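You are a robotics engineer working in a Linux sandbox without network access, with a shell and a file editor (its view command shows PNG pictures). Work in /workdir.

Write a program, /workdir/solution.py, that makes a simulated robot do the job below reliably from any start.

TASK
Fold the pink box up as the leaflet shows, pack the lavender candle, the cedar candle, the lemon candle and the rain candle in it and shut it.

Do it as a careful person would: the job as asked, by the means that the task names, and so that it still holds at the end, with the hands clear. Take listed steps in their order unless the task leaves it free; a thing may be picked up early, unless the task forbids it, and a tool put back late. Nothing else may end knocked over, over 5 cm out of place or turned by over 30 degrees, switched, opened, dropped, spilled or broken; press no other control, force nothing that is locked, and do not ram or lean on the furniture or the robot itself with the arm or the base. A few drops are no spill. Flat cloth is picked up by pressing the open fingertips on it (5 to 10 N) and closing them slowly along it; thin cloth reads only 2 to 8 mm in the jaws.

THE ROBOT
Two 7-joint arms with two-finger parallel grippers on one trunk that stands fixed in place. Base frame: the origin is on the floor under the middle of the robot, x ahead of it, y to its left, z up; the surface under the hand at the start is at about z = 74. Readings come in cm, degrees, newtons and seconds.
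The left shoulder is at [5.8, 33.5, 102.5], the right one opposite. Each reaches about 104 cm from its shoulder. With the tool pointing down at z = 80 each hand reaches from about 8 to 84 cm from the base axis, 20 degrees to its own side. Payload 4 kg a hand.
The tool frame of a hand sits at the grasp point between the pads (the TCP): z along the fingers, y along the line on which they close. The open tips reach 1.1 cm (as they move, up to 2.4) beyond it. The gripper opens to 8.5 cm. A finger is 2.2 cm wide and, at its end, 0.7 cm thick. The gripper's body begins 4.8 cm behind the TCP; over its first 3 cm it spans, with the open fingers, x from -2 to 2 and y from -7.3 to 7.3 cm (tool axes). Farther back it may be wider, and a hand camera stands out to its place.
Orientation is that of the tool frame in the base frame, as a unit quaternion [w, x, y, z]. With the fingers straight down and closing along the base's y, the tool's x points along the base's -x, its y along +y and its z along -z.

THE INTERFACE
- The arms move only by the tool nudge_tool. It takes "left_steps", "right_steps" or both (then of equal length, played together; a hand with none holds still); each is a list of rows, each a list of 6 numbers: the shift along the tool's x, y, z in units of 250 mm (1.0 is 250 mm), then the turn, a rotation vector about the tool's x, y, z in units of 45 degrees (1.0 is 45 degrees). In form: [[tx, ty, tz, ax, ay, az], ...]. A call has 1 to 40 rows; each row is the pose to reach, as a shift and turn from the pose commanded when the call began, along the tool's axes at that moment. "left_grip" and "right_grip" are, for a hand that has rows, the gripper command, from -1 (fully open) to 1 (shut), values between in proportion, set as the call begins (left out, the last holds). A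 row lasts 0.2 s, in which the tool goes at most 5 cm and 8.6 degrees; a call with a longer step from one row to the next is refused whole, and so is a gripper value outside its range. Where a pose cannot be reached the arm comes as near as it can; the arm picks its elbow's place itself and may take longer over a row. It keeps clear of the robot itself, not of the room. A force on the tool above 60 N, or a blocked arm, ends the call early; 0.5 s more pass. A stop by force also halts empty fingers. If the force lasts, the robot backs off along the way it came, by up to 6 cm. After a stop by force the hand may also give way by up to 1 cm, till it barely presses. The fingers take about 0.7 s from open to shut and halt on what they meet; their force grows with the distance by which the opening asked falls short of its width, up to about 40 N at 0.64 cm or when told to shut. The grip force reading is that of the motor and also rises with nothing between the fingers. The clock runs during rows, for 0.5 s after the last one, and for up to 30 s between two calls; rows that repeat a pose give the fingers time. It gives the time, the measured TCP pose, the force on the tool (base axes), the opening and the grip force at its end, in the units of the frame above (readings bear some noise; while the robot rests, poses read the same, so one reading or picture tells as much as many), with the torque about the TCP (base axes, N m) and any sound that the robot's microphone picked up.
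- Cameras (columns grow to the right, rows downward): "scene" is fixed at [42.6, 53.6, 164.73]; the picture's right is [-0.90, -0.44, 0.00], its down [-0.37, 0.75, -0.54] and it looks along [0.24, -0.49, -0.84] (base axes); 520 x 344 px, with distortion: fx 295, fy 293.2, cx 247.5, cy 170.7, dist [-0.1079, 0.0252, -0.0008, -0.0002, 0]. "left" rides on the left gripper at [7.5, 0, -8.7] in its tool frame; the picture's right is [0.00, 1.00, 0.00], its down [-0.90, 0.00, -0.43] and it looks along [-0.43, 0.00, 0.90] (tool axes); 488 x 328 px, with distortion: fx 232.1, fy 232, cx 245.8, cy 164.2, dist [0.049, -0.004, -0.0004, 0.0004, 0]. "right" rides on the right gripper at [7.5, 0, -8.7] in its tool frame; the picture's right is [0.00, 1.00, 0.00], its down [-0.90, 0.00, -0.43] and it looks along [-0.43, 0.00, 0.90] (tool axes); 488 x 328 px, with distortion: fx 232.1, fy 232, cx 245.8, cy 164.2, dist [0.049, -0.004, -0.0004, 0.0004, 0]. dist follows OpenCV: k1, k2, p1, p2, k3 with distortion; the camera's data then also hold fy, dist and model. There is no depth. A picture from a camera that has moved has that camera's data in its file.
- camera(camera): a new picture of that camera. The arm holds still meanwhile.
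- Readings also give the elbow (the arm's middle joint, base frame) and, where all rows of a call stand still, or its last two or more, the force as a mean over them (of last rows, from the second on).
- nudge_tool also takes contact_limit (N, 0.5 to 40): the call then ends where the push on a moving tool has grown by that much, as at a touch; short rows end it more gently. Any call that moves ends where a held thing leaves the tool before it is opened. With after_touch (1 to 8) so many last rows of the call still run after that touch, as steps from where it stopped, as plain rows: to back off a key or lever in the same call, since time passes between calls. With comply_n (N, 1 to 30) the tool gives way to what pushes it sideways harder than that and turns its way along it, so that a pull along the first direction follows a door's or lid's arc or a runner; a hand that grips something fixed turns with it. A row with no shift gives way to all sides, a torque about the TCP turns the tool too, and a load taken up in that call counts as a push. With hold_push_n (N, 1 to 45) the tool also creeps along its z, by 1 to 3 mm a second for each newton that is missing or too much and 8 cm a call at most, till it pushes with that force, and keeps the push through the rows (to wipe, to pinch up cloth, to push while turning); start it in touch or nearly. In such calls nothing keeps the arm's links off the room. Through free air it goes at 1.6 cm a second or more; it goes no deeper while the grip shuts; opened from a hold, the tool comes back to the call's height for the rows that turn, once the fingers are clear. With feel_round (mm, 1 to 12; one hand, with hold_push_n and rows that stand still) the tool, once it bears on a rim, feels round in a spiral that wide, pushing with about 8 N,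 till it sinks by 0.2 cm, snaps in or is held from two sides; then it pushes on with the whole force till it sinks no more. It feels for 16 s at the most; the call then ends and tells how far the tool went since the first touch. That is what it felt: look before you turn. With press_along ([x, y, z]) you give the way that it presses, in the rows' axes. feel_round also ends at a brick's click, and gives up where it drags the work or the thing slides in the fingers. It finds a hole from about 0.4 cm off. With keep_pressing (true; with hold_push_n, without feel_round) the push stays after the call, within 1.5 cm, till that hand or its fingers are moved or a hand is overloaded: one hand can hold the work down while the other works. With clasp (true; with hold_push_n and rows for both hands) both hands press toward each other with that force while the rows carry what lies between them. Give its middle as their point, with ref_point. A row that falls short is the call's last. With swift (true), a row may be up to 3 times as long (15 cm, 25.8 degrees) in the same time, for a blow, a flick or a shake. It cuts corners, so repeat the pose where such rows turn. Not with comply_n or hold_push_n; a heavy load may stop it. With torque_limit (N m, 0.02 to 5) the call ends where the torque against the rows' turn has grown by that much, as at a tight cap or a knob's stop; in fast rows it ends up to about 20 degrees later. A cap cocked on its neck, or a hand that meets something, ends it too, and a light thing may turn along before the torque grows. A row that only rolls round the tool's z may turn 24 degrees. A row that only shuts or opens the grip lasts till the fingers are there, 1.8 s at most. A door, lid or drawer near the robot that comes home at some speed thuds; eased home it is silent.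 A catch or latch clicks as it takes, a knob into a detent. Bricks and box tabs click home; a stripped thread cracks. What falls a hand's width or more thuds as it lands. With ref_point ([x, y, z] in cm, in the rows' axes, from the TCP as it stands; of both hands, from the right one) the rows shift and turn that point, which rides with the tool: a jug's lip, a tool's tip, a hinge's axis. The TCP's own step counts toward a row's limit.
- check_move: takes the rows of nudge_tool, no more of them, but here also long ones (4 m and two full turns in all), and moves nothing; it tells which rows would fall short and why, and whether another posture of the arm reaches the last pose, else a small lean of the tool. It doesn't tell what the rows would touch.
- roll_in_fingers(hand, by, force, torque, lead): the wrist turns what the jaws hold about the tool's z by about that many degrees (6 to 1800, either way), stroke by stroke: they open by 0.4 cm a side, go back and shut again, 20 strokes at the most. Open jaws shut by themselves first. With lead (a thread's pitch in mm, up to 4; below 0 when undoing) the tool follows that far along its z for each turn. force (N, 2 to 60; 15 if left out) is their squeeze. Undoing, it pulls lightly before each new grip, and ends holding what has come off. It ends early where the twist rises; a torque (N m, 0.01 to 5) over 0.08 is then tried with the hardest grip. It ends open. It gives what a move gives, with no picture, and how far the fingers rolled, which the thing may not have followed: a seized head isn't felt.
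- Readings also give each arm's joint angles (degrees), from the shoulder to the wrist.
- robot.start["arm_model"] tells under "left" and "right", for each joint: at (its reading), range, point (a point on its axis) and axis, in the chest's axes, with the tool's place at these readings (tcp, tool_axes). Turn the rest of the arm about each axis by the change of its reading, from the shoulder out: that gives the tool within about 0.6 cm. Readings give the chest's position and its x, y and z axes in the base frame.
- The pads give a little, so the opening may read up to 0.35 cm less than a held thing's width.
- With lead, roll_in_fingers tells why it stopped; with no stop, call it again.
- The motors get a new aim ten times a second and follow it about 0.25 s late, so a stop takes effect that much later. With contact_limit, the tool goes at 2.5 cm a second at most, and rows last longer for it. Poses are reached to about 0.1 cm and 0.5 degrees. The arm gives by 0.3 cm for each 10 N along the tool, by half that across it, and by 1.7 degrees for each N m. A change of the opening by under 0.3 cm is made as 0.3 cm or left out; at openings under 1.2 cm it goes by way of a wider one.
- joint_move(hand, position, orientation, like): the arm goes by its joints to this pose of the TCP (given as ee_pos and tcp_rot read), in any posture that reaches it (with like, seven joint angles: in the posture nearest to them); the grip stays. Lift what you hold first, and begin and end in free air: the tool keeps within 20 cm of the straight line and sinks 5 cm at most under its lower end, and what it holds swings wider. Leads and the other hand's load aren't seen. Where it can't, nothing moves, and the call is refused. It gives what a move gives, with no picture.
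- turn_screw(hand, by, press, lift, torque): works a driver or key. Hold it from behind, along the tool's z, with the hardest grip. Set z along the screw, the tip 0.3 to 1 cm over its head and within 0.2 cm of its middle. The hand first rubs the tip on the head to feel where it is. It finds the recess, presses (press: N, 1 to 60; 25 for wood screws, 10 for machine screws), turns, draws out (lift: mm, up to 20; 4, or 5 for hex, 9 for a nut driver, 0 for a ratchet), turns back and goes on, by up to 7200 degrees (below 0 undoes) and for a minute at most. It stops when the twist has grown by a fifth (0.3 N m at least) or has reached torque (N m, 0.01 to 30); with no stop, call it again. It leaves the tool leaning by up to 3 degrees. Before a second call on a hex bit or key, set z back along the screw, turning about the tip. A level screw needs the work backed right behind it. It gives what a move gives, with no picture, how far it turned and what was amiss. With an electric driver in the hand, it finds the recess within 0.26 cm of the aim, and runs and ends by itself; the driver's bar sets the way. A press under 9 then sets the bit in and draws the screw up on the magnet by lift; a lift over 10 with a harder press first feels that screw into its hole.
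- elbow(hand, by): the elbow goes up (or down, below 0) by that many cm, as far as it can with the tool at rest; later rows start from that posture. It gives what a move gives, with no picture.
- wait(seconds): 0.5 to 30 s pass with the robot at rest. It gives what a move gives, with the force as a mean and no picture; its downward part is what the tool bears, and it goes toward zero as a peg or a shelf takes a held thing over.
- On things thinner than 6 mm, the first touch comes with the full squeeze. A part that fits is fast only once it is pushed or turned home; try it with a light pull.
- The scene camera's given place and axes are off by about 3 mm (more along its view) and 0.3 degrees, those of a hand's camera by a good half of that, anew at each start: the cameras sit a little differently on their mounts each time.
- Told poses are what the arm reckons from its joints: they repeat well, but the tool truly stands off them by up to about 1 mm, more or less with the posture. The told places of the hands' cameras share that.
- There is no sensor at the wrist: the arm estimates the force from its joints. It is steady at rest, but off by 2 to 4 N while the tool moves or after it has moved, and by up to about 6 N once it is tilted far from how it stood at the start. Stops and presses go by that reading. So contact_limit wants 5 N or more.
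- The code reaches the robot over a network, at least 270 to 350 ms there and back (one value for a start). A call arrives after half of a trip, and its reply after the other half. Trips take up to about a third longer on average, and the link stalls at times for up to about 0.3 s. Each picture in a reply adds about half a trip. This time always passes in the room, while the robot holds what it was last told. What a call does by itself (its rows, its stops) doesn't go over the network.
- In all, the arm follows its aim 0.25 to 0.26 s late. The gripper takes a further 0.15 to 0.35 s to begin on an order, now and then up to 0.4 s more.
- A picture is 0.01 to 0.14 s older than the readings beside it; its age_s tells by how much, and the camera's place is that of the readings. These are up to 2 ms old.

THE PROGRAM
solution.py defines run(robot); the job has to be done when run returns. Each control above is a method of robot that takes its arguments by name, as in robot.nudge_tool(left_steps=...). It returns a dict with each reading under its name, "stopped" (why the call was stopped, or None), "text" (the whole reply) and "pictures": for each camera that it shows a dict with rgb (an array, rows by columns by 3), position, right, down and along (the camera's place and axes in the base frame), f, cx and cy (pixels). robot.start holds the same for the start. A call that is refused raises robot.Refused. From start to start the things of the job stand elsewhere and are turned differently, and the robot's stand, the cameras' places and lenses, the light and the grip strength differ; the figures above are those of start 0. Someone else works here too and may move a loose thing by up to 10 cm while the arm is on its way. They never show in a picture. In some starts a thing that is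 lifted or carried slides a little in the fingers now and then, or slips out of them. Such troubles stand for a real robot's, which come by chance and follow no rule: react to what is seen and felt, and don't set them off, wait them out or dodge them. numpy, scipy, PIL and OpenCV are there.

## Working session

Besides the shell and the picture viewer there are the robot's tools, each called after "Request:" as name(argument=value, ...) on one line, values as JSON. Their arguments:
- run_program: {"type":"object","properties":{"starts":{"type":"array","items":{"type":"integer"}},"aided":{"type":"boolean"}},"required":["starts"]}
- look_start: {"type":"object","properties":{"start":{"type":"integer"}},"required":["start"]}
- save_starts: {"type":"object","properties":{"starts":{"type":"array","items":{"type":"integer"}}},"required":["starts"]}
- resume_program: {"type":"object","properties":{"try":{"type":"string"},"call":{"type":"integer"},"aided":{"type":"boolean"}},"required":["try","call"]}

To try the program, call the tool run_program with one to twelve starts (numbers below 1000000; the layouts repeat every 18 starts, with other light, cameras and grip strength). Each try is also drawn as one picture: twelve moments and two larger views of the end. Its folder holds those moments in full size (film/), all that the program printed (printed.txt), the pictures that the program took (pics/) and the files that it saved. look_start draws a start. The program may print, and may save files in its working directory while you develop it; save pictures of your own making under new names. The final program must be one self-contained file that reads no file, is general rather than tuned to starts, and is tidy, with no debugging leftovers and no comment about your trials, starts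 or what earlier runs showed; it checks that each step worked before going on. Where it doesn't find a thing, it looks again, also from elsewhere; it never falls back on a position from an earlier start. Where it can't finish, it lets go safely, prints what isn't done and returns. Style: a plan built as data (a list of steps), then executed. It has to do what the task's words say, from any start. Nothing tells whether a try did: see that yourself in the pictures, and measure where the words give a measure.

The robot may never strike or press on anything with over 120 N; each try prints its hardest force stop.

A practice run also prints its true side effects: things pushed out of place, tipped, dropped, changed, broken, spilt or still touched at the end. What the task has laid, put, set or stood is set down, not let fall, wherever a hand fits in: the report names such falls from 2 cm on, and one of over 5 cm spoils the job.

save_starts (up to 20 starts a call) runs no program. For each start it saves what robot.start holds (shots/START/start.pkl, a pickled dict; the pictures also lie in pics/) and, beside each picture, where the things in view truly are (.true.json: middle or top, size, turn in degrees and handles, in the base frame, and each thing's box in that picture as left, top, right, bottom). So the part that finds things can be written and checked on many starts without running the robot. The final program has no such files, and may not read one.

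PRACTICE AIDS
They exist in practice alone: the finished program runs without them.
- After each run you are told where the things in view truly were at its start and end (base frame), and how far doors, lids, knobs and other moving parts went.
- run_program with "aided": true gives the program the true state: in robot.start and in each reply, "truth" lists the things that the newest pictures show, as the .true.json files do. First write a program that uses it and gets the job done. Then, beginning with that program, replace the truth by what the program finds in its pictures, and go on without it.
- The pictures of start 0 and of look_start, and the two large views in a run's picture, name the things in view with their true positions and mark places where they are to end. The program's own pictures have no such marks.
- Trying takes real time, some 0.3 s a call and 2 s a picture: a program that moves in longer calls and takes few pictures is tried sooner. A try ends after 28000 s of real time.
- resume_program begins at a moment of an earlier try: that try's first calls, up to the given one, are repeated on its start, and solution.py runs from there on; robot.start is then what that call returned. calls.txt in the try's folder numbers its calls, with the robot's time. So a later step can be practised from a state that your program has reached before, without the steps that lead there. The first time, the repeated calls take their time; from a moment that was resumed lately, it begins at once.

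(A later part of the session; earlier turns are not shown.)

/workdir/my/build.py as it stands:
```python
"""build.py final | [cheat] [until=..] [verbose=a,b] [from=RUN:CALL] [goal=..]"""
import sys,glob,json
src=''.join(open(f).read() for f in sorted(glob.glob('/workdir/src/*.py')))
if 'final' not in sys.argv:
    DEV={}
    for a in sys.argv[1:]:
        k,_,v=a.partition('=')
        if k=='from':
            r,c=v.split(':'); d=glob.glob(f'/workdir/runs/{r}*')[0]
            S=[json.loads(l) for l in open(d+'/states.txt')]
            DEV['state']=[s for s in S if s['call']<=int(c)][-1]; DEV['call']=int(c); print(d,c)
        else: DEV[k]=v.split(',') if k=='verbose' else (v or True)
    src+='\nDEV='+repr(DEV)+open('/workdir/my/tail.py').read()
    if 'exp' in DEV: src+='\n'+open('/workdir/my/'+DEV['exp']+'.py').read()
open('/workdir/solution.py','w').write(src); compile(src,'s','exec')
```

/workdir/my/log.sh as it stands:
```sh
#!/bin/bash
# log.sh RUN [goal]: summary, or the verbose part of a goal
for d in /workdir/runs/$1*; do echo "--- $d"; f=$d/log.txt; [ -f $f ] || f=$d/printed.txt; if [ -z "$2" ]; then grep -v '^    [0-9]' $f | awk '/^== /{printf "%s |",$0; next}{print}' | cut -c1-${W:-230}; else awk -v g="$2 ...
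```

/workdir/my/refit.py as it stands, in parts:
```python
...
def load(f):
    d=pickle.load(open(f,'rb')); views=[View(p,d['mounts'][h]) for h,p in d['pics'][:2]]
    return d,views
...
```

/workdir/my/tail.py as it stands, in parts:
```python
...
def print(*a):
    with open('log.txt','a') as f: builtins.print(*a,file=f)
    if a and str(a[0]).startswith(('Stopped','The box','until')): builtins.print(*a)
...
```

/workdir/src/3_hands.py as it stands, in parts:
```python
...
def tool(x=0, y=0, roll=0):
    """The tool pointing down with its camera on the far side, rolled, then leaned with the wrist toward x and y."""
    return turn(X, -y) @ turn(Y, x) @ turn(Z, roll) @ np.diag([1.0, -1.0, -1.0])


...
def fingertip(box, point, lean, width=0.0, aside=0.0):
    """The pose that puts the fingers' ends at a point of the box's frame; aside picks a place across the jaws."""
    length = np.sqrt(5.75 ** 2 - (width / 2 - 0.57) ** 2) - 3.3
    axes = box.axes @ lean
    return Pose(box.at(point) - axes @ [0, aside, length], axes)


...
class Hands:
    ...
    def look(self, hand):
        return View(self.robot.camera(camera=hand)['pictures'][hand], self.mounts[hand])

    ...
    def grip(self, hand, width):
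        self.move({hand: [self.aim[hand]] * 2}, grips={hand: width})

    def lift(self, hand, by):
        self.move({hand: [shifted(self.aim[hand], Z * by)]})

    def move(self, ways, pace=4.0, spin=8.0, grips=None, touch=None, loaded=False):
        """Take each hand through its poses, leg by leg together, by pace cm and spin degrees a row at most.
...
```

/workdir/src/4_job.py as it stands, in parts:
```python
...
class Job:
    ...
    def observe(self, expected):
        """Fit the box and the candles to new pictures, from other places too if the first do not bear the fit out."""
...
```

View /workdir/my/z.png

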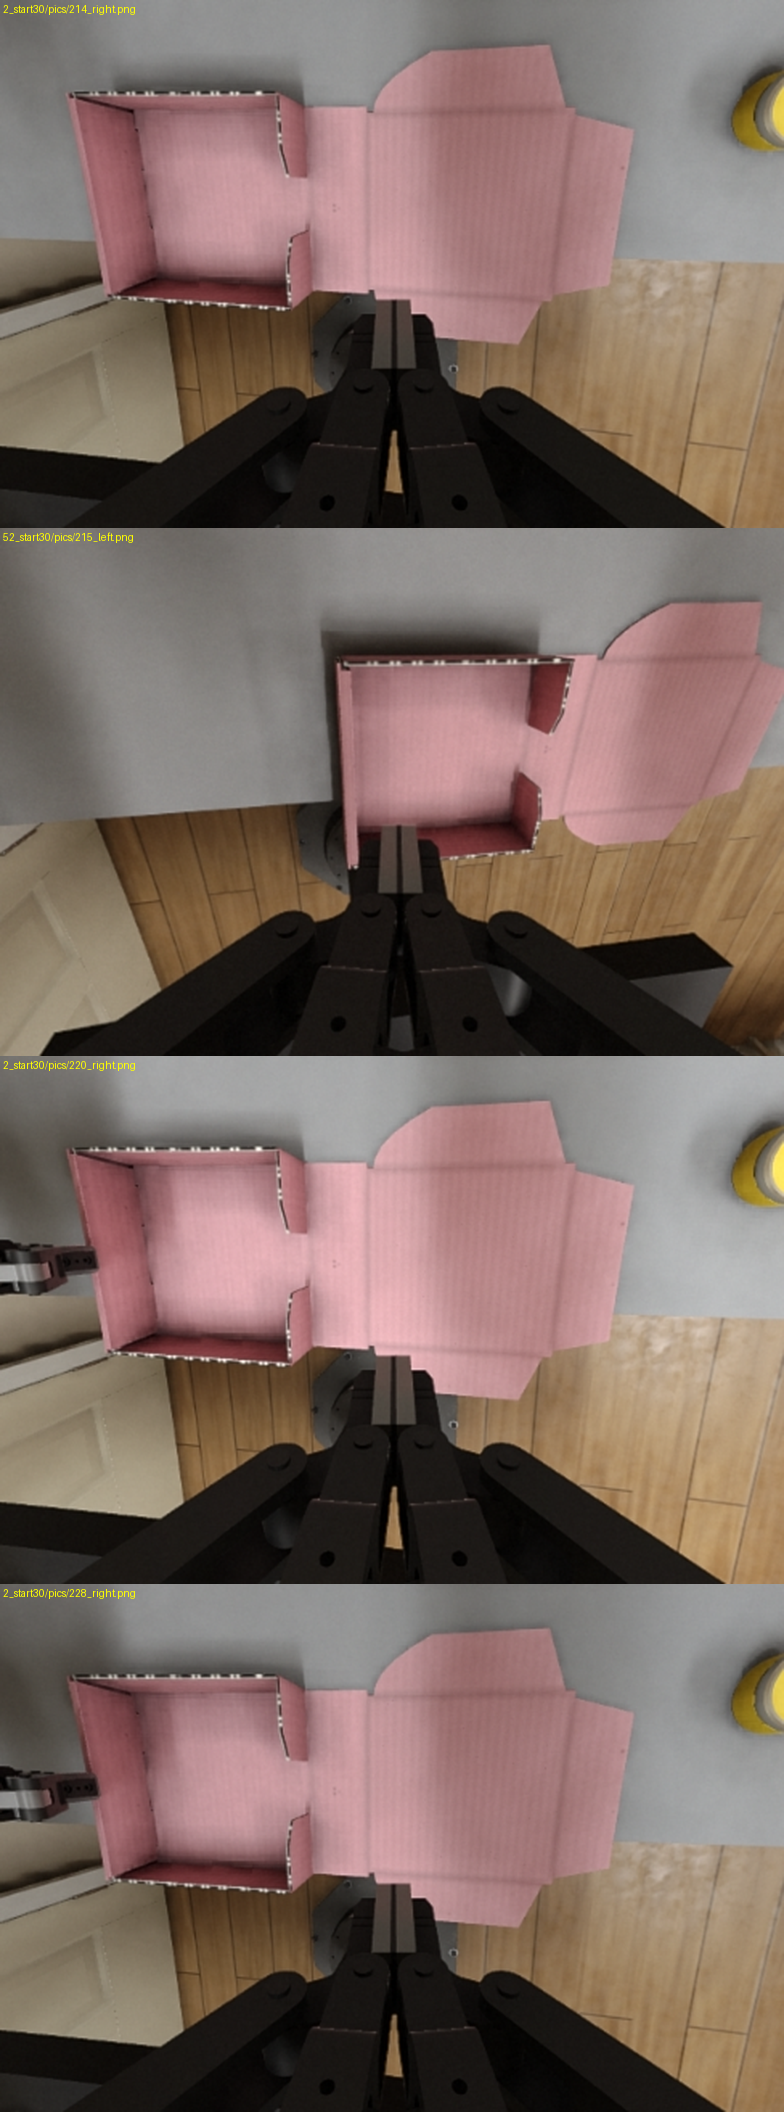

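```bash
cd /workdir && cat > my/zz.py <<'E'
import cv2,glob,numpy as np,pickle,sys
def crop(rgb): 
    return cv2.resize(np.uint8(rgb[45:200,30:130,::-1]),None,fx=5,fy=5,interpolation=cv2.INTER_CUBIC)
ims=[]
for f in sys.argv[1:]:
    d=pickle.load(open(f,'rb'))
    p=[p for h,p in d['pics'] if h=='right'][-1]
    im=crop(np.asarray(p['rgb'])); t=d['true'][3]
    cv2.putText(im,f"{f[5:]} WT{t['wall top']:.0f} IW{t['inner wall']:.0f}",(5,20),0,0.5,(0,255,255),1); ims.append(im)
cv2.imwrite('my/z.png',np.hstack(ims))
E
for s in 19 22; do grep -n -A3 '^== .*roll the front' runs/051_start$s/log.txt | cut -c1-200; done; ls runs/051_start22/look*|head -20
```

```text
29:== 154 roll the front wall over the ears
30-  #174 t388 look x1 r0.94 cpu1.4 E32 F5/17 (52.8 -0.4 -0.7) in 4.4/3.8 err(0.08 0.03 0.0) FW=89/90 WT=75/78 IW=102/101 NS=89/89 FS=89/89 
31-== 174 press the tabs home
32-   >> 176 nudge_tool ['heard: click, click']
34:== 192 roll the front wall over the ears
35-   >> 202 nudge_tool ['stopped in row 4 (left hand): the held thing left the tool']
36-   >> 203 nudge_tool ['stopped in row 1 (left hand): the held thing left the tool']
37-  #214 t488 look x1 r0.93 cpu1.4 E35 F6/21 (52.8 0.2 0.5) in 4.4/4.7 err(-0.10 0.06 -0.0) FW=89/90 WT=75/79 IW=102/100 NS=90/89 FS=90/90 FFE=83/90 
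runs/051_start22/look_0006.pkl
runs/051_start22/look_0015.pkl
runs/051_start22/look_0028.pkl
runs/051_start22/look_0042.pkl
runs/051_start22/look_0055.pkl
runs/051_start22/look_0062.pkl
runs/051_start22/look_0073.pkl
runs/051_start22/look_0080.pkl
runs/051_start22/look_0091.pkl
runs/051_start22/look_0101.pkl
runs/051_start22/look_0108.pkl
runs/051_start22/look_0118.pkl
runs/051_start22/look_0138.pkl
runs/051_start22/look_0158.pkl
runs/051_start22/look_0177.pkl
runs/051_start22/look_0192.pkl
runs/051_start22/look_0214.pkl
runs/051_start22/look_0220.pkl
runs/051_start22/look_0227.pkl
runs/051_start22/look_0238.pkl
```

```bash
cd /workdir && python3 my/zz.py runs/051_start30/look_0176.pkl runs/051_start22/look_0214.pkl runs/051_start22/look_0220.pkl; grep -h '^ *16[0-9]\|^ *17[0-9]' runs/051_start30/calls.txt | cut -c1-200; python3 - <<'E'
import pickle
for f in ['runs/051_start30/look_0176.pkl','runs/051_start22/look_0214.pkl','runs/051_start22/look_0220.pkl']:
    d=pickle.load(open(f,'rb'))
    print(f)
    for n in ['pink box','pink box front wall','pink box wall top','pink box inner wall']:
        print('  ',n,{k:v for k,v in d['truth'][n].items() if k not in('name','box')})
E
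```

```text
160 362.9 s nudge_tool
161 364.5 s nudge_tool
162 371.3 s nudge_tool
163 373.5 s nudge_tool
164 375.1 s nudge_tool
165 376.7 s nudge_tool
166 378.3 s nudge_tool
167 380.0 s nudge_tool
168 381.6 s nudge_tool
169 383.8 s nudge_tool
170 385.4 s nudge_tool
171 386.9 s nudge_tool
172 388.4 s nudge_tool
173 390.5 s nudge_tool
174 392.1 s nudge_tool
175 392.4 s camera
176 392.9 s camera
177 396.2 s nudge_tool
178 399.2 s nudge_tool
179 400.4 s nudge_tool
runs/051_start30/look_0176.pkl
   pink box {'centre': [52.7, 0.5, 74.1], 'size': [16.3, 17.3, 0.3], 'yaw': 179.0, 'tilt': 0, 'foot_top_z': [74.0, 74.3]}
   pink box front wall {'centre': [52.8, 9.2, 76.7], 'moves': 'turns', 'axis': [1.0, -0.01, 0.0], 'pivot': [52.8, 9.2, 74.1], 'now': 89.9, 'shut_open': [90.0, 0.0]}
   pink box wall top {'centre': [52.8, 8.9, 79.4], 'moves': 'turns', 'axis': [1.0, -0.01, 0.0], 'pivot': [52.8, 9.2, 79.3], 'now': 69.5, 'shut_open': [90.0, 0.0]}
   pink box inner wall {'centre': [52.8, 8.5, 77.0], 'handles': [[52.8, 8.5, 75.3]], 'moves': 'turns', 'axis': [1.0, -0.01, 0.0], 'pivot': [52.8, 8.6, 79.5], 'now': 109.2, 'shut_open': [90.0, 0.0]}
runs/051_start22/look_0214.pkl
   pink box {'centre': [52.9, 0.1, 74.2], 'size': [16.3, 17.3, 0.3], 'yaw': -180.0, 'tilt': 0, 'foot_top_z': [74.0, 74.3]}
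   pink box front wall {'centre': [52.8, 8.8, 76.7], 'moves': 'turns', 'axis': [1.0, 0.01, 0.0], 'pivot': [52.8, 8.8, 74.1], 'now': 89.5, 'shut_open': [90.0, 0.0]}
   pink box wall top {'centre': [52.8, 8.5, 79.3], 'moves': 'turns', 'axis': [1.0, 0.01, 0.0], 'pivot': [52.8, 8.8, 79.3], 'now': 79.2, 'shut_open': [90.0, 0.0]}
   pink box inner wall {'centre': [52.8, 8.1, 76.9], 'handles': [[52.8, 8.1, 75.2]], 'moves': 'turns', 'axis': [1.0, 0.01, 0.0], 'pivot': [52.8, 8.2, 79.4], 'now': 99.8, 'shut_open': [90.0, 0.0]}
runs/051_start22/look_0220.pkl
   pink box {'centre': [52.9, 0.2, 74.2], 'size': [16.3, 17.3, 0.3], 'yaw': -180.0, 'tilt': 0, 'foot_top_z': [74.0, 74.3]}
   pink box front wall {'centre': [52.8, 8.9, 76.7], 'moves': 'turns', 'axis': [1.0, 0.01, 0.0], 'pivot': [52.8, 8.8, 74.1], 'now': 89.4, 'shut_open': [90.0, 0.0]}
   pink box wall top {'centre': [52.8, 8.5, 79.3], 'moves': 'turns', 'axis': [1.0, 0.01, 0.0], 'pivot': [52.8, 8.9, 79.2], 'now': 87.5, 'shut_open': [90.0, 0.0]}
   pink box inner wall {'centre': [52.8, 8.1, 76.8], 'handles': [[52.8, 8.1, 75.1]], 'moves': 'turns', 'axis': [1.0, 0.01, 0.0], 'pivot': [52.8, 8.2, 79.3], 'now': 91.7, 'shut_open': [90.0, 0.0]}
```

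View /workdir/my/z.png

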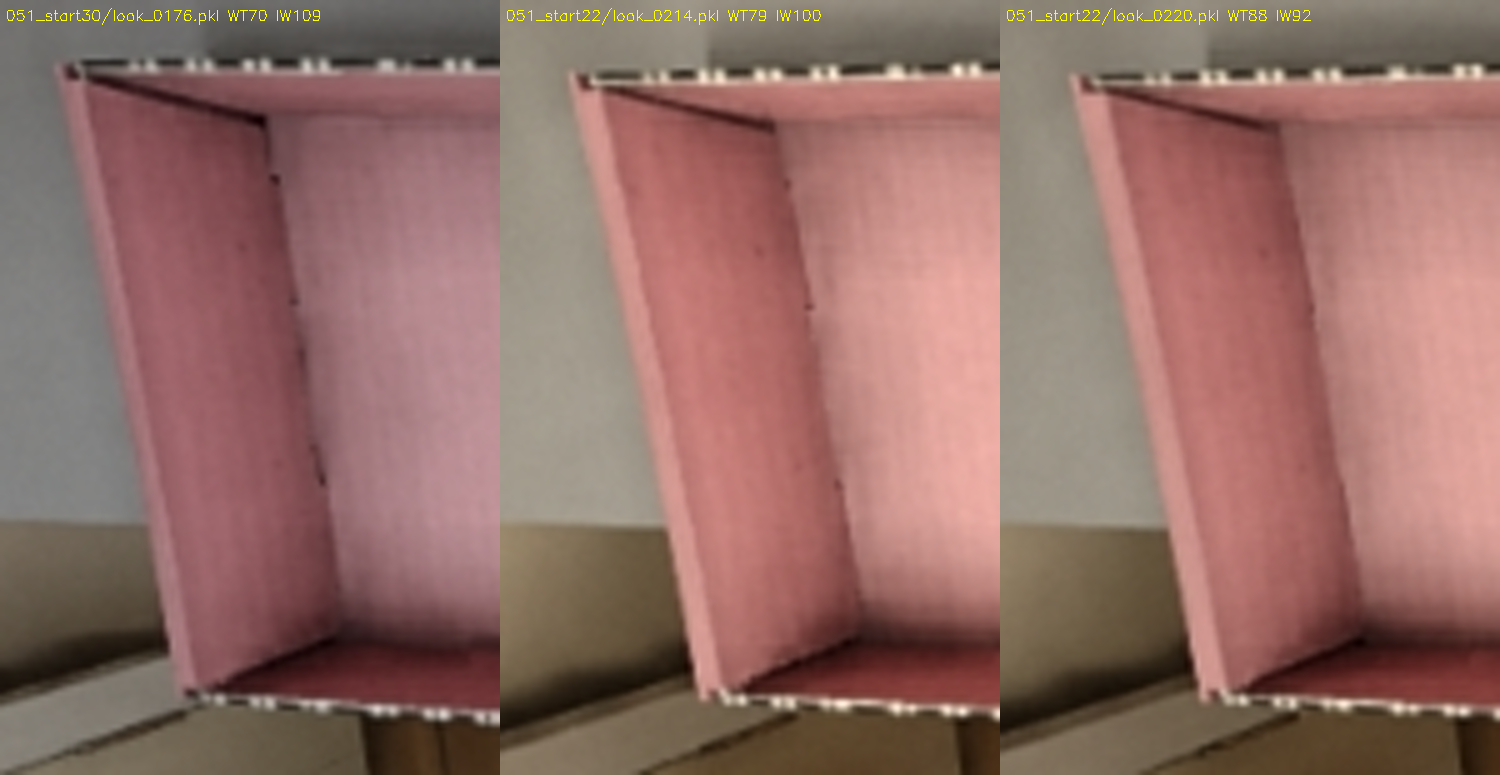

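```bash
cd /workdir && cat > my/x1.py <<'E'
def experiment(job):
    hands, box = job.hands, job.box
    def outer(y, z, lean, width=4.5):
        return fingertip(box, (0, y, z), tool(y=lean), width, -width / 2)
    hands.move({'left': [outer(9.6, 10, 0, 2.6)]}, grips={'left': 2.6})
    hands.move({'left': [outer(9.6, 2.4, 0, 2.6)]}, pace=1)
    hands.move({'left': [outer(9.0, 2.4, 0, 1.3)] * 4 + [outer(8.8, 2.4, 0, 0.9)] * 3}, grips={'left': 0.4})
    hands.look('right')
    for z in (2.2, 2.0, 1.8, 1.6,1.3):
        hands.move({'left': [outer(8.8, z, 0, 0.9)]}, pace=0.1)
        hands.look('right')
    hands.grip('left', 3)
    hands.look('right')
    hands.lift('left', 9)
    job.observe({})
E
sed -i 's/=\{t\[.now.\]:.0f\}/XX/' my/tail.py; grep -n "t\['now'\]:" my/tail.py | cut -c1-200; sed -i "s/={t\['now'\]:.0f}\" for n,t in sorted/={t['now']:.1f}\" for n,t in sorted/" my/tail.py; python3 my/build.py from=051_start30:176 exp=x1
```

```text
37:                fo=' '.join(f"{_AB(_SHORT.get(n[9:],n[9:]))}={t['now']:.0f}" for n,t in sorted(s.truth.items()) if 'now' in t and abs(t['now'])>1.5 and n in now)
/workdir/runs/051_start30 176sed: -e expression #1, char 25: Invalid content of \{\}
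```

Request:
resume_program(try="051_start30", call=176, aided=true)

```text
start 30: the program ran to its end; ended at 419 s after 23 calls; force stops 0; side effects: none; picture: runs/053_start30/film.png
truly, at the start (base frame, cm): pink box middle [62.1, 6.8, 74.1], turned -174.0 degrees; lavender candle middle [56.4, 50.4, 75.7], turned 175.0 degrees; pink box inside top [62.1, 6.6, 74.3], turned -174.0 degrees; cedar candle middle [50.9, 40.4, 75.7], turned -89.0 degrees; lemon candle middle [53.9, -26.7, 75.7], turned 18.0 degrees; rain candle middle [87.0, -22.9, 75.7], turned 93.0 degrees; pink box right lid wing middle [54.9, -16.4, 74.1], turned to 0.0 degrees (shut 90.0, open 0.0); pink box right back ear middle [52.7, -5.5, 74.1], turned to 0.0 degrees (shut 90.0, open 0.0); pink box lid middle [64.5, -15.0, 74.1], turned to 0.0 degrees (shut 90.0, open 0.0); pink box back wall middle [63.3, -4.4, 74.1], turned to -0.0 degrees (shut 90.0, open 0.0); pink box right front ear middle [50.2, 16.8, 74.1], turned to -0.0 degrees (shut 90.0, open 0.0); pink box lid flap middle [65.6, -25.2, 74.1], turned to 0.0 degrees (shut 90.0, open 0.0); pink box inner wall middle [60.2, 23.7, 74.1], turned to -0.0 degrees (shut 90.0, open 0.0); pink box wall top middle [60.6, 20.8, 74.1], turned to -0.0 degrees (shut 90.0, open 0.0); pink box right side middle [51.4, 5.6, 74.1], turned to 0.0 degrees (shut 90.0, open 0.0); pink box front wall middle [60.9, 18.0, 74.1], turned to -0.0 degrees (shut 90.0, open 0.0)
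truly, at the end (base frame, cm): pink box middle [52.7, 0.6, 74.2], turned 179.0 degrees; lavender candle middle [56.4, 50.4, 75.7], turned 175.0 degrees; pink box inside top [52.7, 0.4, 74.3], turned 179.0 degrees; cedar candle middle [50.9, 40.4, 75.7], turned -89.0 degrees; lemon candle middle [59.1, -42.5, 75.7], turned 17.0 degrees; pink box wall top middle [52.8, 8.9, 79.3], turned to 79.6 degrees (shut 90.0, open 0.0); pink box left front ear middle [58.1, 8.9, 76.8], turned to 89.6 degrees (shut 90.0, open 0.0); pink box inner wall middle [52.8, 8.6, 76.9], turned to 99.4 degrees (shut 90.0, open 0.0); pink box front wall middle [52.8, 9.3, 76.7], turned to 89.5 degrees (shut 90.0, open 0.0); pink box right front ear middle [47.5, 9.0, 76.8], turned to 89.6 degrees (shut 90.0, open 0.0); pink box left side middle [60.9, 0.5, 76.7], turned to 88.7 degrees (shut 90.0, open 0.0); pink box lid middle [52.5, -21.3, 74.1], turned to 0.0 degrees (shut 90.0, open 0.0); pink box right back ear middle [47.3, -7.7, 76.8], turned to 89.9 degrees (shut 90.0, open 0.0); pink box right lid wing middle [42.8, -21.6, 74.2], turned to 0.0 degrees (shut 90.0, open 0.0); pink box back wall middle [52.6, -10.6, 74.2], turned to -0.0 degrees (shut 90.0, open 0.0); pink box left back ear middle [58.0, -7.8, 76.8], turned to 89.5 degrees (shut 90.0, open 0.0)
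truly, parts that move: pink box right lid wing turns from 90 (shut) to 0 (open) degrees: 0 at the start, 0 to 0 on the way, 0 at the end; pink box right back ear turns from 90 (shut) to 0 (open) degrees: 0 at the start, 0 to 90 on the way, 89.9 at the end; pink box lid turns from 90 (shut) to 0 (open) degrees: 0 at the start, 0 to 0 on the way, 0 at the end; pink box back wall turns from 90 (shut) to 0 (open) degrees: -0 at the start, -0 to -0 on the way, -0 at the end; pink box right front ear turns from 90 (shut) to 0 (open) degrees: -0 at the start, -0 to 89.9 on the way, 89.6 at the end; pink box lid flap turns from 90 (shut) to 0 (open) degrees: 0 at the start, 0 to 0 on the way, 0 at the end; pink box inner wall turns from 90 (shut) to 0 (open) degrees: -0 at the start, -0 to 109.2 on the way, 99.4 at the end; pink box wall top turns from 90 (shut) to 0 (open) degrees: -0 at the start, -0 to 79.6 on the way, 79.6 at the end
```

```bash
cd /workdir && sed 's/ R\[.*w0.0 E/ E/; s/[FN][BF]E=[0-9.]* //g' runs/053*/log.txt | cut -c1-200
```

```text
    179 nudge L[-0.0 8.4 12.4]F[-0.5 0.3 -1.8]w2.6 E11 (52.7 0.5 -0.7) FW=89.9 IW=109.2 FS=88.3 NS=88.3 WT=69.5
    180 nudge L[-0.0 8.4 4.8]F[0.5 -0.1 -0.8]w2.6 E9 (52.7 0.5 -0.7) FW=89.9 IW=109.2 FS=88.3 NS=88.3 WT=69.5
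    181 nudge L[-0.1 8.3 4.8]F[0.2 -0.3 -0.7]w1.0 E9 (52.7 0.6 -0.7) FW=89.8 IW=107.0 FS=88.5 NS=88.5 WT=73.2
    183 nudge L[-0.0 8.3 4.8]F[-0.4 -0.1 1.9]w1.0 E9 (52.7 0.6 -0.5) FW=89.8 IW=107.0 FS=88.5 NS=88.5 WT=73.2
    185 nudge L[-0.0 8.3 4.8]F[-1.5 0.5 5.6]w1.0 E9 (52.7 0.6 -0.5) FW=89.8 IW=106.9 FS=88.5 NS=88.5 WT=73.3
    187 nudge L[-0.0 8.3 4.8]F[-2.6 0.8 9.4]w1.0 E9 (52.7 0.6 -0.5) FW=89.8 IW=106.9 FS=88.5 NS=88.5 WT=73.3
    189 nudge L[-0.0 8.3 4.8]F[-3.8 1.5 12.9]w1.0 E9 (52.7 0.6 -0.5) FW=89.8 IW=106.6 FS=88.5 NS=88.5 WT=73.6
    191 nudge L[-0.0 8.3 4.8]F[-5.3 2.1 17.7]w1.0 E9 (52.7 0.6 -0.5) FW=89.9 IW=102.8 FS=88.7 NS=88.7 WT=77.5
    193 nudge L[-0.1 8.3 4.8]F[-0.6 -1.2 -0.3]w3.0 E9 (52.7 0.6 -0.7) FW=89.5 IW=99.4 FS=88.7 NS=88.7 WT=79.6
    195 nudge L[-0.1 8.4 12.8]F[-0.6 -0.7 -1.1]w3.0 E11 (52.7 0.6 -0.7) FW=89.5 IW=99.4 FS=88.7 NS=88.7 WT=79.6
    196 nudge L[3.8 8.1 23.1]F[0.1 1.5 -1.9]w3.0 E16 (52.7 0.6 -0.7) FW=89.5 IW=99.4 FS=88.7 WT=79.6
    197 nudge L[3.8 8.1 23.0]F[0.1 1.3 -1.7]w0.0 E16 (52.7 0.6 -0.7) FW=89.5 IW=99.4 FS=88.7 WT=79.6
  #199 t418 look x1 r0.93 cpu0.4 E16 F19/3 (52.6 0.6 -0.6) in 4.3/3.9 err(-0.08 0.00 0.1) WT=75/80 
```

```bash
cd /workdir && for d in runs/047_* runs/051_*; do echo -n "$d "; grep -h -B0 'heard' $d/log.txt | tr -d '\n' | cut -c1-120 | tr -d '\n'; python3 - $d <<'E'
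import pickle,glob,sys
out=[]
for f in sorted(glob.glob(sys.argv[1]+'/look_*.pkl')):
    d=pickle.load(open(f,'rb'))
    if d['true'] and d['true'][3]['inner wall']>60: out.append(f"{d['true'][3]['wall top']:.0f}")
print('  WT',' '.join(out))
E
done
```

```text
runs/047_start18    >> 204 nudge_tool ['heard: click, click']  WT 80 88 88 88 88 88 88 88 88 88 88 88 88 88 88
runs/047_start20    >> 195 nudge_tool ['heard: click, click']  WT 80 87 87 87 87 87 87 87 87 87 87 87 87 87 87 87 87 87
runs/047_start24    >> 206 nudge_tool ['heard: click, click']  WT 78 85 85 85 85 85 85 85 85 85 85 85 85 85 85
runs/047_start27    >> 211 nudge_tool ['heard: click, click']  WT 78 85 85 85 85 85 85 85 85 85 85 85 85 85 85
runs/047_start29    >> 215 nudge_tool ['heard: click, click']  WT 79 86 86 86 86 86 86 86 86 86 86 86 86 86 86 86 86 86
runs/047_start33    >> 198 nudge_tool ['heard: click, click']  WT 79 86 86 86 86 86 86 86 86 86 86 86 86 86 86 86 86
runs/047_start34    >> 207 nudge_tool ['heard: click, click']  WT 76 85 85 85 85 85 85 85 85 85 85 85 85 85 85 85 85 85 85 85 85
runs/047_start35    >> 202 nudge_tool ['heard: click, click']  WT 78 84 84 84 84 84 84 84 84 84 84 84 84 84 84 84
runs/051_start19    >> 176 nudge_tool ['heard: click, click']  WT 78 87 87 87 87 87 87 87 87 87 87 87 87 87 87 87 87
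runs/051_start21    >> 191 nudge_tool ['heard: click, click']  WT 80 80 80 80 80 80 80 80 80 80 80 80 80 80
runs/051_start22    >> 216 nudge_tool ['heard: click, click']  WT 79 88 88 88 88 88 88 88 88 88 88 88 88 88 88
runs/051_start23    >> 223 nudge_tool ['heard: click, click']  WT 78 85 85 85 85 85 85 85 85 86 86 86 86
runs/051_start25    >> 212 nudge_tool ['heard: click, click']  WT 78 85 85 85 85 85 85 85 85 85 85 85 85 85 85
runs/051_start26    >> 219 nudge_tool ['heard: click, click']  WT 80 88 88 88 88 88 88 88 88 88 88 88 88 88 88 88 88 88
runs/051_start28    >> 197 nudge_tool ['heard: click, click']  WT 78 85 85 85 85 85 85 85 85 85 85 85 85 85 85
runs/051_start30   WT 70 70 70 70
```

```bash
cd /workdir && W=330 bash my/log.sh 051_start19 | tail -22; python3 - <<'E'
import pickle,glob
for f in sorted(glob.glob('runs/051_start19/look_*.pkl')):
    d=pickle.load(open(f,'rb'))
    print(f[-8:-4],d['goal'][:25],{k[:3]:v['centre'][:2] for k,v in d['truth'].items() if 'candle' in k}, [round(x,1) for x in d['true'][:3]], round(d['true'][3]['back wall']),round(d['true'][3]['lid']),round(d['true'][3]['flap']))
E
```

```text
== 122 crease the inner wall |  #139 t320 look x1 r0.94 cpu0.5 E46 F6/18 (52.7 -0.6 -0.8) in 4.3/3.6 err(0.09 0.02 0.0) WT=50/54 IW=21/16 
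== 139 lift the front wall |  #154 t351 look x1 r0.93 cpu0.5 E52 F4/18 (52.7 -0.6 -0.7) in 4.3/3.7 err(0.11 0.01 -0.0) FW=33/34 IW=21/16 
== 154 roll the front wall over the ears |  #174 t388 look x1 r0.94 cpu1.4 E32 F5/17 (52.8 -0.4 -0.7) in 4.4/3.8 err(0.08 0.03 0.0) FW=89/90 WT=75/78 IW=102/101 NS=89/89 FS=89/89 
== 174 press the tabs home |   >> 176 nudge_tool ['heard: click, click']
  #180 t398 look x1 r0.95 cpu0.5 E14 F24/3 (52.7 -0.4 -0.7) in 4.3/3.7 err(0.07 0.01 0.2) WT=90/87 IW=90/92 
== 180 raise the back wall |  #191 t434 look x1 r0.94 cpu2.1 E14 F20/7 (52.8 -0.3 -0.4) in 4.3/4.0 err(0.08 0.02 0.1) BW=32/32 LID=6/5 
== 191 kink the far wing |  #202 t475 look x1 r0.93 cpu0.4 E28 F4/17 (52.9 -0.3 -0.2) in 4.4/4.1 err(0.10 0.03 -0.0) BW=25/26 FG=23/22 
== 202 fold up the near wing |  #212 t506 look x1 r0.93 cpu0.5 E30 F5/18 (53.4 -0.3 -0.7) in 5.0/4.4 err(0.08 0.03 0.3) NG=92/90 
== 212 fold up the far wing |  #222 t534 look x1 r0.94 cpu0.5 E30 F20/4 (53.4 -0.3 -0.8) in 5.1/4.4 err(0.10 0.02 0.2) FG=91/90 
== 222 crease the flap |  #232 t560 look x1 r0.93 cpu0.5 E30 F16/4 (53.6 -0.5 -1.0) in 5.3/4.5 err(0.09 0.02 0.1) FLAP=55/55 
== 232 push the tray back onto the table |  #240 t576 look x1 r0.93 cpu0.3 E28 F3/4 (59.2 -0.7 0.2) in 10.6/10.7 err(0.07 -0.01 0.1)  
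== 240 pack the lavender candle |  #254 t605 look x1 r0.91 cpu0.3 E37 F6/3 (59.1 -0.5 0.4) in 10.5/10.7 err(0.08 -0.01 0.1)  
== 254 pack the cedar candle |  #269 t636 look x1 r0.91 cpu0.3 E42 F4/2 (59.1 -0.5 0.5) in 10.5/10.7 err(0.05 0.00 0.1)  
== 269 pack the lemon candle |  #282 t663 look x1 r0.91 cpu0.4 E38 F3/4 (59.1 -0.6 0.4) in 10.5/10.7 err(0.06 -0.01 0.1)  
== 282 pack the lemon candle |  #296 t695 look x1 r0.91 cpu0.3 E38 F3/4 (59.1 -0.5 0.5) in 10.5/10.7 err(0.06 -0.00 0.1)  
== 296 pack the rain candle |   >> 307 nudge_tool ['stopped in row 14 (right hand): touch']
  #313 t728 look x1 r0.93 cpu0.6 E38 F3/5 (58.6 3.0 -0.8) in 10.3/9.6 err(0.08 0.02 0.1) BW=1/2 NBE=76/75 
== 313 pack the rain candle |  #327 t756 look x1 r0.92 cpu0.3 E40 F3/3 (58.6 3.0 -0.8) in 10.2/9.6 err(0.06 0.01 0.1)  
== 327 shut the lid |  #348 t809 look x1 r0.93 cpu2.2 E52 F4/3 (58.7 3.0 -0.8) in 10.3/9.6 err(0.09 0.06 0.1) BW=-1/0 LID=3/1 FLAP=42/26 
== 348 shut the lid |  #368 t862 look x1 r0.92 cpu2.2 E41 F4/4 (58.6 3.0 -0.8) in 10.3/9.6 err(0.08 0.06 0.0) BW=-1/0 LID=2/1 FLAP=42/26 
== 368 shut the lid |  #388 t916 look x1 r0.92 cpu2.1 E41 F4/3 (58.6 3.0 -0.8) in 10.3/9.6 err(0.08 0.02 0.3) BW=-2/0 LID=4/1 FLAP=42/26 
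Stopped at: shut the lid. Not done: shut the lid
0006 find the blank, the candl {'lav': [66.2, 28.5], 'ced': [63.3, 38.9], 'lem': [83.5, -35.9], 'rai': [67.9, -40.1]} [64.4, -0.4, -10.3] 0 0 0
0015 find the blank, the candl {'lav': [66.2, 28.5], 'ced': [63.3, 38.9], 'lem': [83.5, -35.9], 'rai': [67.9, -40.1]} [64.4, -0.4, -10.3] 0 0 0
0022 drag the blank to the edg {'lav': [66.2, 28.5], 'ced': [63.3, 38.9], 'lem': [83.5, -35.9], 'rai': [67.9, -40.1]} [52.8, -0.4, -3.1] 0 0 0
0029 drag the blank to the edg {'lav': [66.2, 28.5], 'ced': [63.3, 38.9], 'lem': [83.5, -35.9], 'rai': [67.9, -40.1]} [52.3, -0.3, 0.7] 0 0 0
0040 kink the far side {'lav': [66.2, 28.5], 'ced': [63.3, 38.9], 'lem': [83.5, -35.9], 'rai': [67.9, -40.1]} [52.6, -0.5, 1.2] 0 0 0
0047 drag the blank to the edg {'lav': [66.2, 28.5], 'ced': [63.3, 38.9], 'lem': [83.5, -35.9], 'rai': [67.9, -40.1]} [52.0, -0.5, -0.3] 0 0 0
0058 fold up the near side {'lav': [66.2, 28.5], 'ced': [63.3, 38.9], 'lem': [83.5, -35.9], 'rai': [67.9, -40.1]} [52.6, -0.5, 1.9] 0 0 0
0065 drag the blank to the edg {'lav': [66.2, 28.5], 'ced': [63.3, 38.9], 'lem': [83.5, -35.9], 'rai': [67.9, -40.1]} [52.0, -0.6, -0.2] 0 0 0
0075 fold up the far side {'lav': [66.2, 28.5], 'ced': [63.3, 38.9], 'lem': [83.5, -35.9], 'rai': [67.9, -40.1]} [51.5, -0.5, 2.9] 0 0 0
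0095 turn in the back ears {'lav': [66.2, 28.5], 'ced': [63.3, 38.9], 'lem': [83.5, -35.9], 'rai': [67.9, -40.1]} [51.6, -0.5, 3.1] 0 0 0
0115 turn in the front ears {'lav': [66.2, 28.5], 'ced': [63.3, 38.9], 'lem': [83.5, -35.9], 'rai': [67.9, -40.1]} [51.7, -0.5, 3.4] 0 0 0
0122 drag the blank to the edg {'lav': [66.2, 28.5], 'ced': [63.3, 38.9], 'lem': [83.5, -35.9], 'rai': [67.9, -40.1]} [52.5, -0.5, -0.8] 0 0 0
0139 crease the inner wall {'lav': [66.2, 28.5], 'ced': [63.3, 38.9], 'lem': [83.5, -35.9], 'rai': [67.9, -40.1]} [52.6, -0.6, -0.9] 0 0 0
0154 lift the front wall {'lav': [66.2, 28.5], 'ced': [63.3, 38.9], 'lem': [83.5, -35.9], 'rai': [67.9, -40.1]} [52.6, -0.6, -0.7] 0 0 0
0174 roll the front wall over  {'lav': [66.2, 28.5], 'ced': [63.3, 38.9], 'lem': [83.5, -35.9], 'rai': [67.9, -40.1]} [52.7, -0.4, -0.7] 0 0 0
0180 press the tabs home {'lav': [66.2, 28.5], 'ced': [63.3, 38.9], 'lem': [83.5, -35.9], 'rai': [67.9, -40.1]} [52.7, -0.4, -0.9] 0 0 0
0191 raise the back wall {'lav': [66.2, 28.5], 'ced': [63.3, 38.9], 'lem': [83.5, -35.9], 'rai': [67.9, -40.1]} [52.7, -0.4, -0.5] 32 5 1
0202 kink the far wing {'lav': [66.2, 28.5], 'ced': [63.3, 38.9], 'lem': [83.5, -35.9], 'rai': [67.9, -40.1]} [52.8, -0.4, -0.2] 26 2 1
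0212 fold up the near wing {'lav': [66.2, 28.5], 'ced': [63.3, 38.9], 'lem': [83.5, -35.9], 'rai': [67.9, -40.1]} [53.3, -0.4, -1.0] 25 2 1
0222 fold up the far wing {'lav': [66.2, 28.5], 'ced': [63.3, 38.9], 'lem': [83.5, -35.9], 'rai': [67.9, -40.1]} [53.3, -0.3, -1.0] 26 3 1
0232 crease the flap {'lav': [66.2, 28.5], 'ced': [63.3, 38.9], 'lem': [83.5, -35.9], 'rai': [67.9, -40.1]} [53.5, -0.5, -1.0] 24 2 55
0240 push the tray back onto t {'lav': [66.2, 28.5], 'ced': [63.3, 38.9], 'lem': [83.5, -35.9], 'rai': [67.9, -40.1]} [59.1, -0.7, 0.2] 25 3 55
0254 pack the lavender candle {'lav': [62.3, 2.5], 'ced': [63.3, 38.9], 'lem': [83.5, -35.9], 'rai': [67.9, -40.1]} [59.0, -0.5, 0.3] 25 3 55
0269 pack the cedar candle {'lav': [62.3, 2.5], 'ced': [55.9, 2.7], 'lem': [83.5, -35.9], 'rai': [67.9, -40.1]} [59.0, -0.5, 0.3] 25 3 55
0282 pack the lemon candle {'lav': [62.3, 2.5], 'ced': [55.9, 2.7], 'lem': [74.0, -48.5], 'rai': [67.9, -40.1]} [59.0, -0.5, 0.3] 25 3 55
0296 pack the lemon candle {'lav': [62.3, 2.5], 'ced': [55.9, 2.7], 'lem': [62.3, -3.7], 'rai': [67.9, -40.1]} [59.0, -0.5, 0.3] 25 3 55
0313 pack the rain candle {'lav': [61.9, 5.9], 'ced': [55.6, 6.2], 'lem': [61.8, -0.3], 'rai': [55.8, -3.8]} [58.6, 3.0, -0.9] 2 3 55
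0327 pack the rain candle {'lav': [61.9, 5.9], 'ced': [55.6, 6.2], 'lem': [61.8, -0.3], 'rai': [55.4, -0.1]} [58.6, 3.0, -0.9] 2 3 55
0348 shut the lid {'lav': [61.9, 5.9], 'ced': [55.6, 6.2], 'lem': [61.8, -0.3], 'rai': [55.4, -0.1]} [58.6, 3.0, -0.9] 0 1 26
0368 shut the lid {'lav': [61.9, 5.9], 'ced': [55.6, 6.2], 'lem': [61.8, -0.3], 'rai': [55.4, -0.1]} [58.6, 3.0, -0.9] 0 1 26
0388 shut the lid {'lav': [61.9, 5.8], 'ced': [55.6, 6.1], 'lem': [61.8, -0.3], 'rai': [55.4, -0.2]} [58.6, 2.9, -1.0] 0 1 26
```

```bash
cd /workdir && sed -n 295,314p runs/051_start19/calls.txt; ls runs/051_start19/pics | sed -n '/png/p' | tail -22 | tr '\n' ' '; for f in $(ls runs/051_start19/pics/*_right.json | tail -9); do python3 -c "
import json,sys
d=json.load(open('$f')); print('$f'[-14:],[round(x,1) for x in d['position']],[round(x,2) for x in d['along']],[round(x,2) for x in d['right']])"; done
```

```text
295 695.4 s camera
296 695.9 s camera
297 699.1 s nudge_tool
298 699.5 s camera
299 701.3 s nudge_tool
300 703.3 s nudge_tool
301 703.6 s camera
302 704.8 s nudge_tool
303 707.5 s nudge_tool
304 709.8 s nudge_tool
305 714.5 s nudge_tool
306 715.9 s nudge_tool
307 719.4 s nudge_tool
308 721.1 s nudge_tool
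309 723.5 s nudge_tool
310 726.0 s nudge_tool
311 728.0 s nudge_tool
312 728.4 s camera
313 728.8 s camera
314 732.6 s nudge_tool
302_left.png 314_left.png 315_right.png 317_right.png 328_left.png 329_right.png 331_right.png 343_left.png 344_right.png 346_right.png 349_right.png 361_left.png 362_right.png 364_right.png 375_left.png 376_right.png 398_left.png 399_right.png 419_left.png 420_right.png 440_left.png 441_right.png 344_right.json [61.6, -22.4, 107.1] [-0.23, 0.17, -0.96] [0.0, -0.98, -0.17]
346_right.json [75.6, -40.3, 93.2] [-0.43, 0.0, -0.9] [-0.0, -1.0, -0.0]
349_right.json [71.2, -36.0, 93.2] [-0.43, 0.01, -0.9] [-0.0, -1.0, -0.0]
362_right.json [61.7, -22.4, 107.0] [-0.23, 0.17, -0.96] [-0.0, -0.98, -0.18]
364_right.json [61.3, 1.5, 93.2] [-0.31, -0.3, -0.9] [0.71, -0.71, -0.0]
376_right.json [61.3, -18.8, 106.9] [-0.24, 0.17, -0.96] [0.0, -0.98, -0.18]
399_right.json [61.3, -18.8, 106.8] [-0.24, 0.17, -0.96] [0.0, -0.98, -0.18]
420_right.json [61.3, -18.9, 106.8] [-0.23, 0.17, -0.96] [0.0, -0.98, -0.17]
441_right.json [61.3, -18.8, 106.8] [-0.23, 0.17, -0.96] [0.0, -0.98, -0.18]
```

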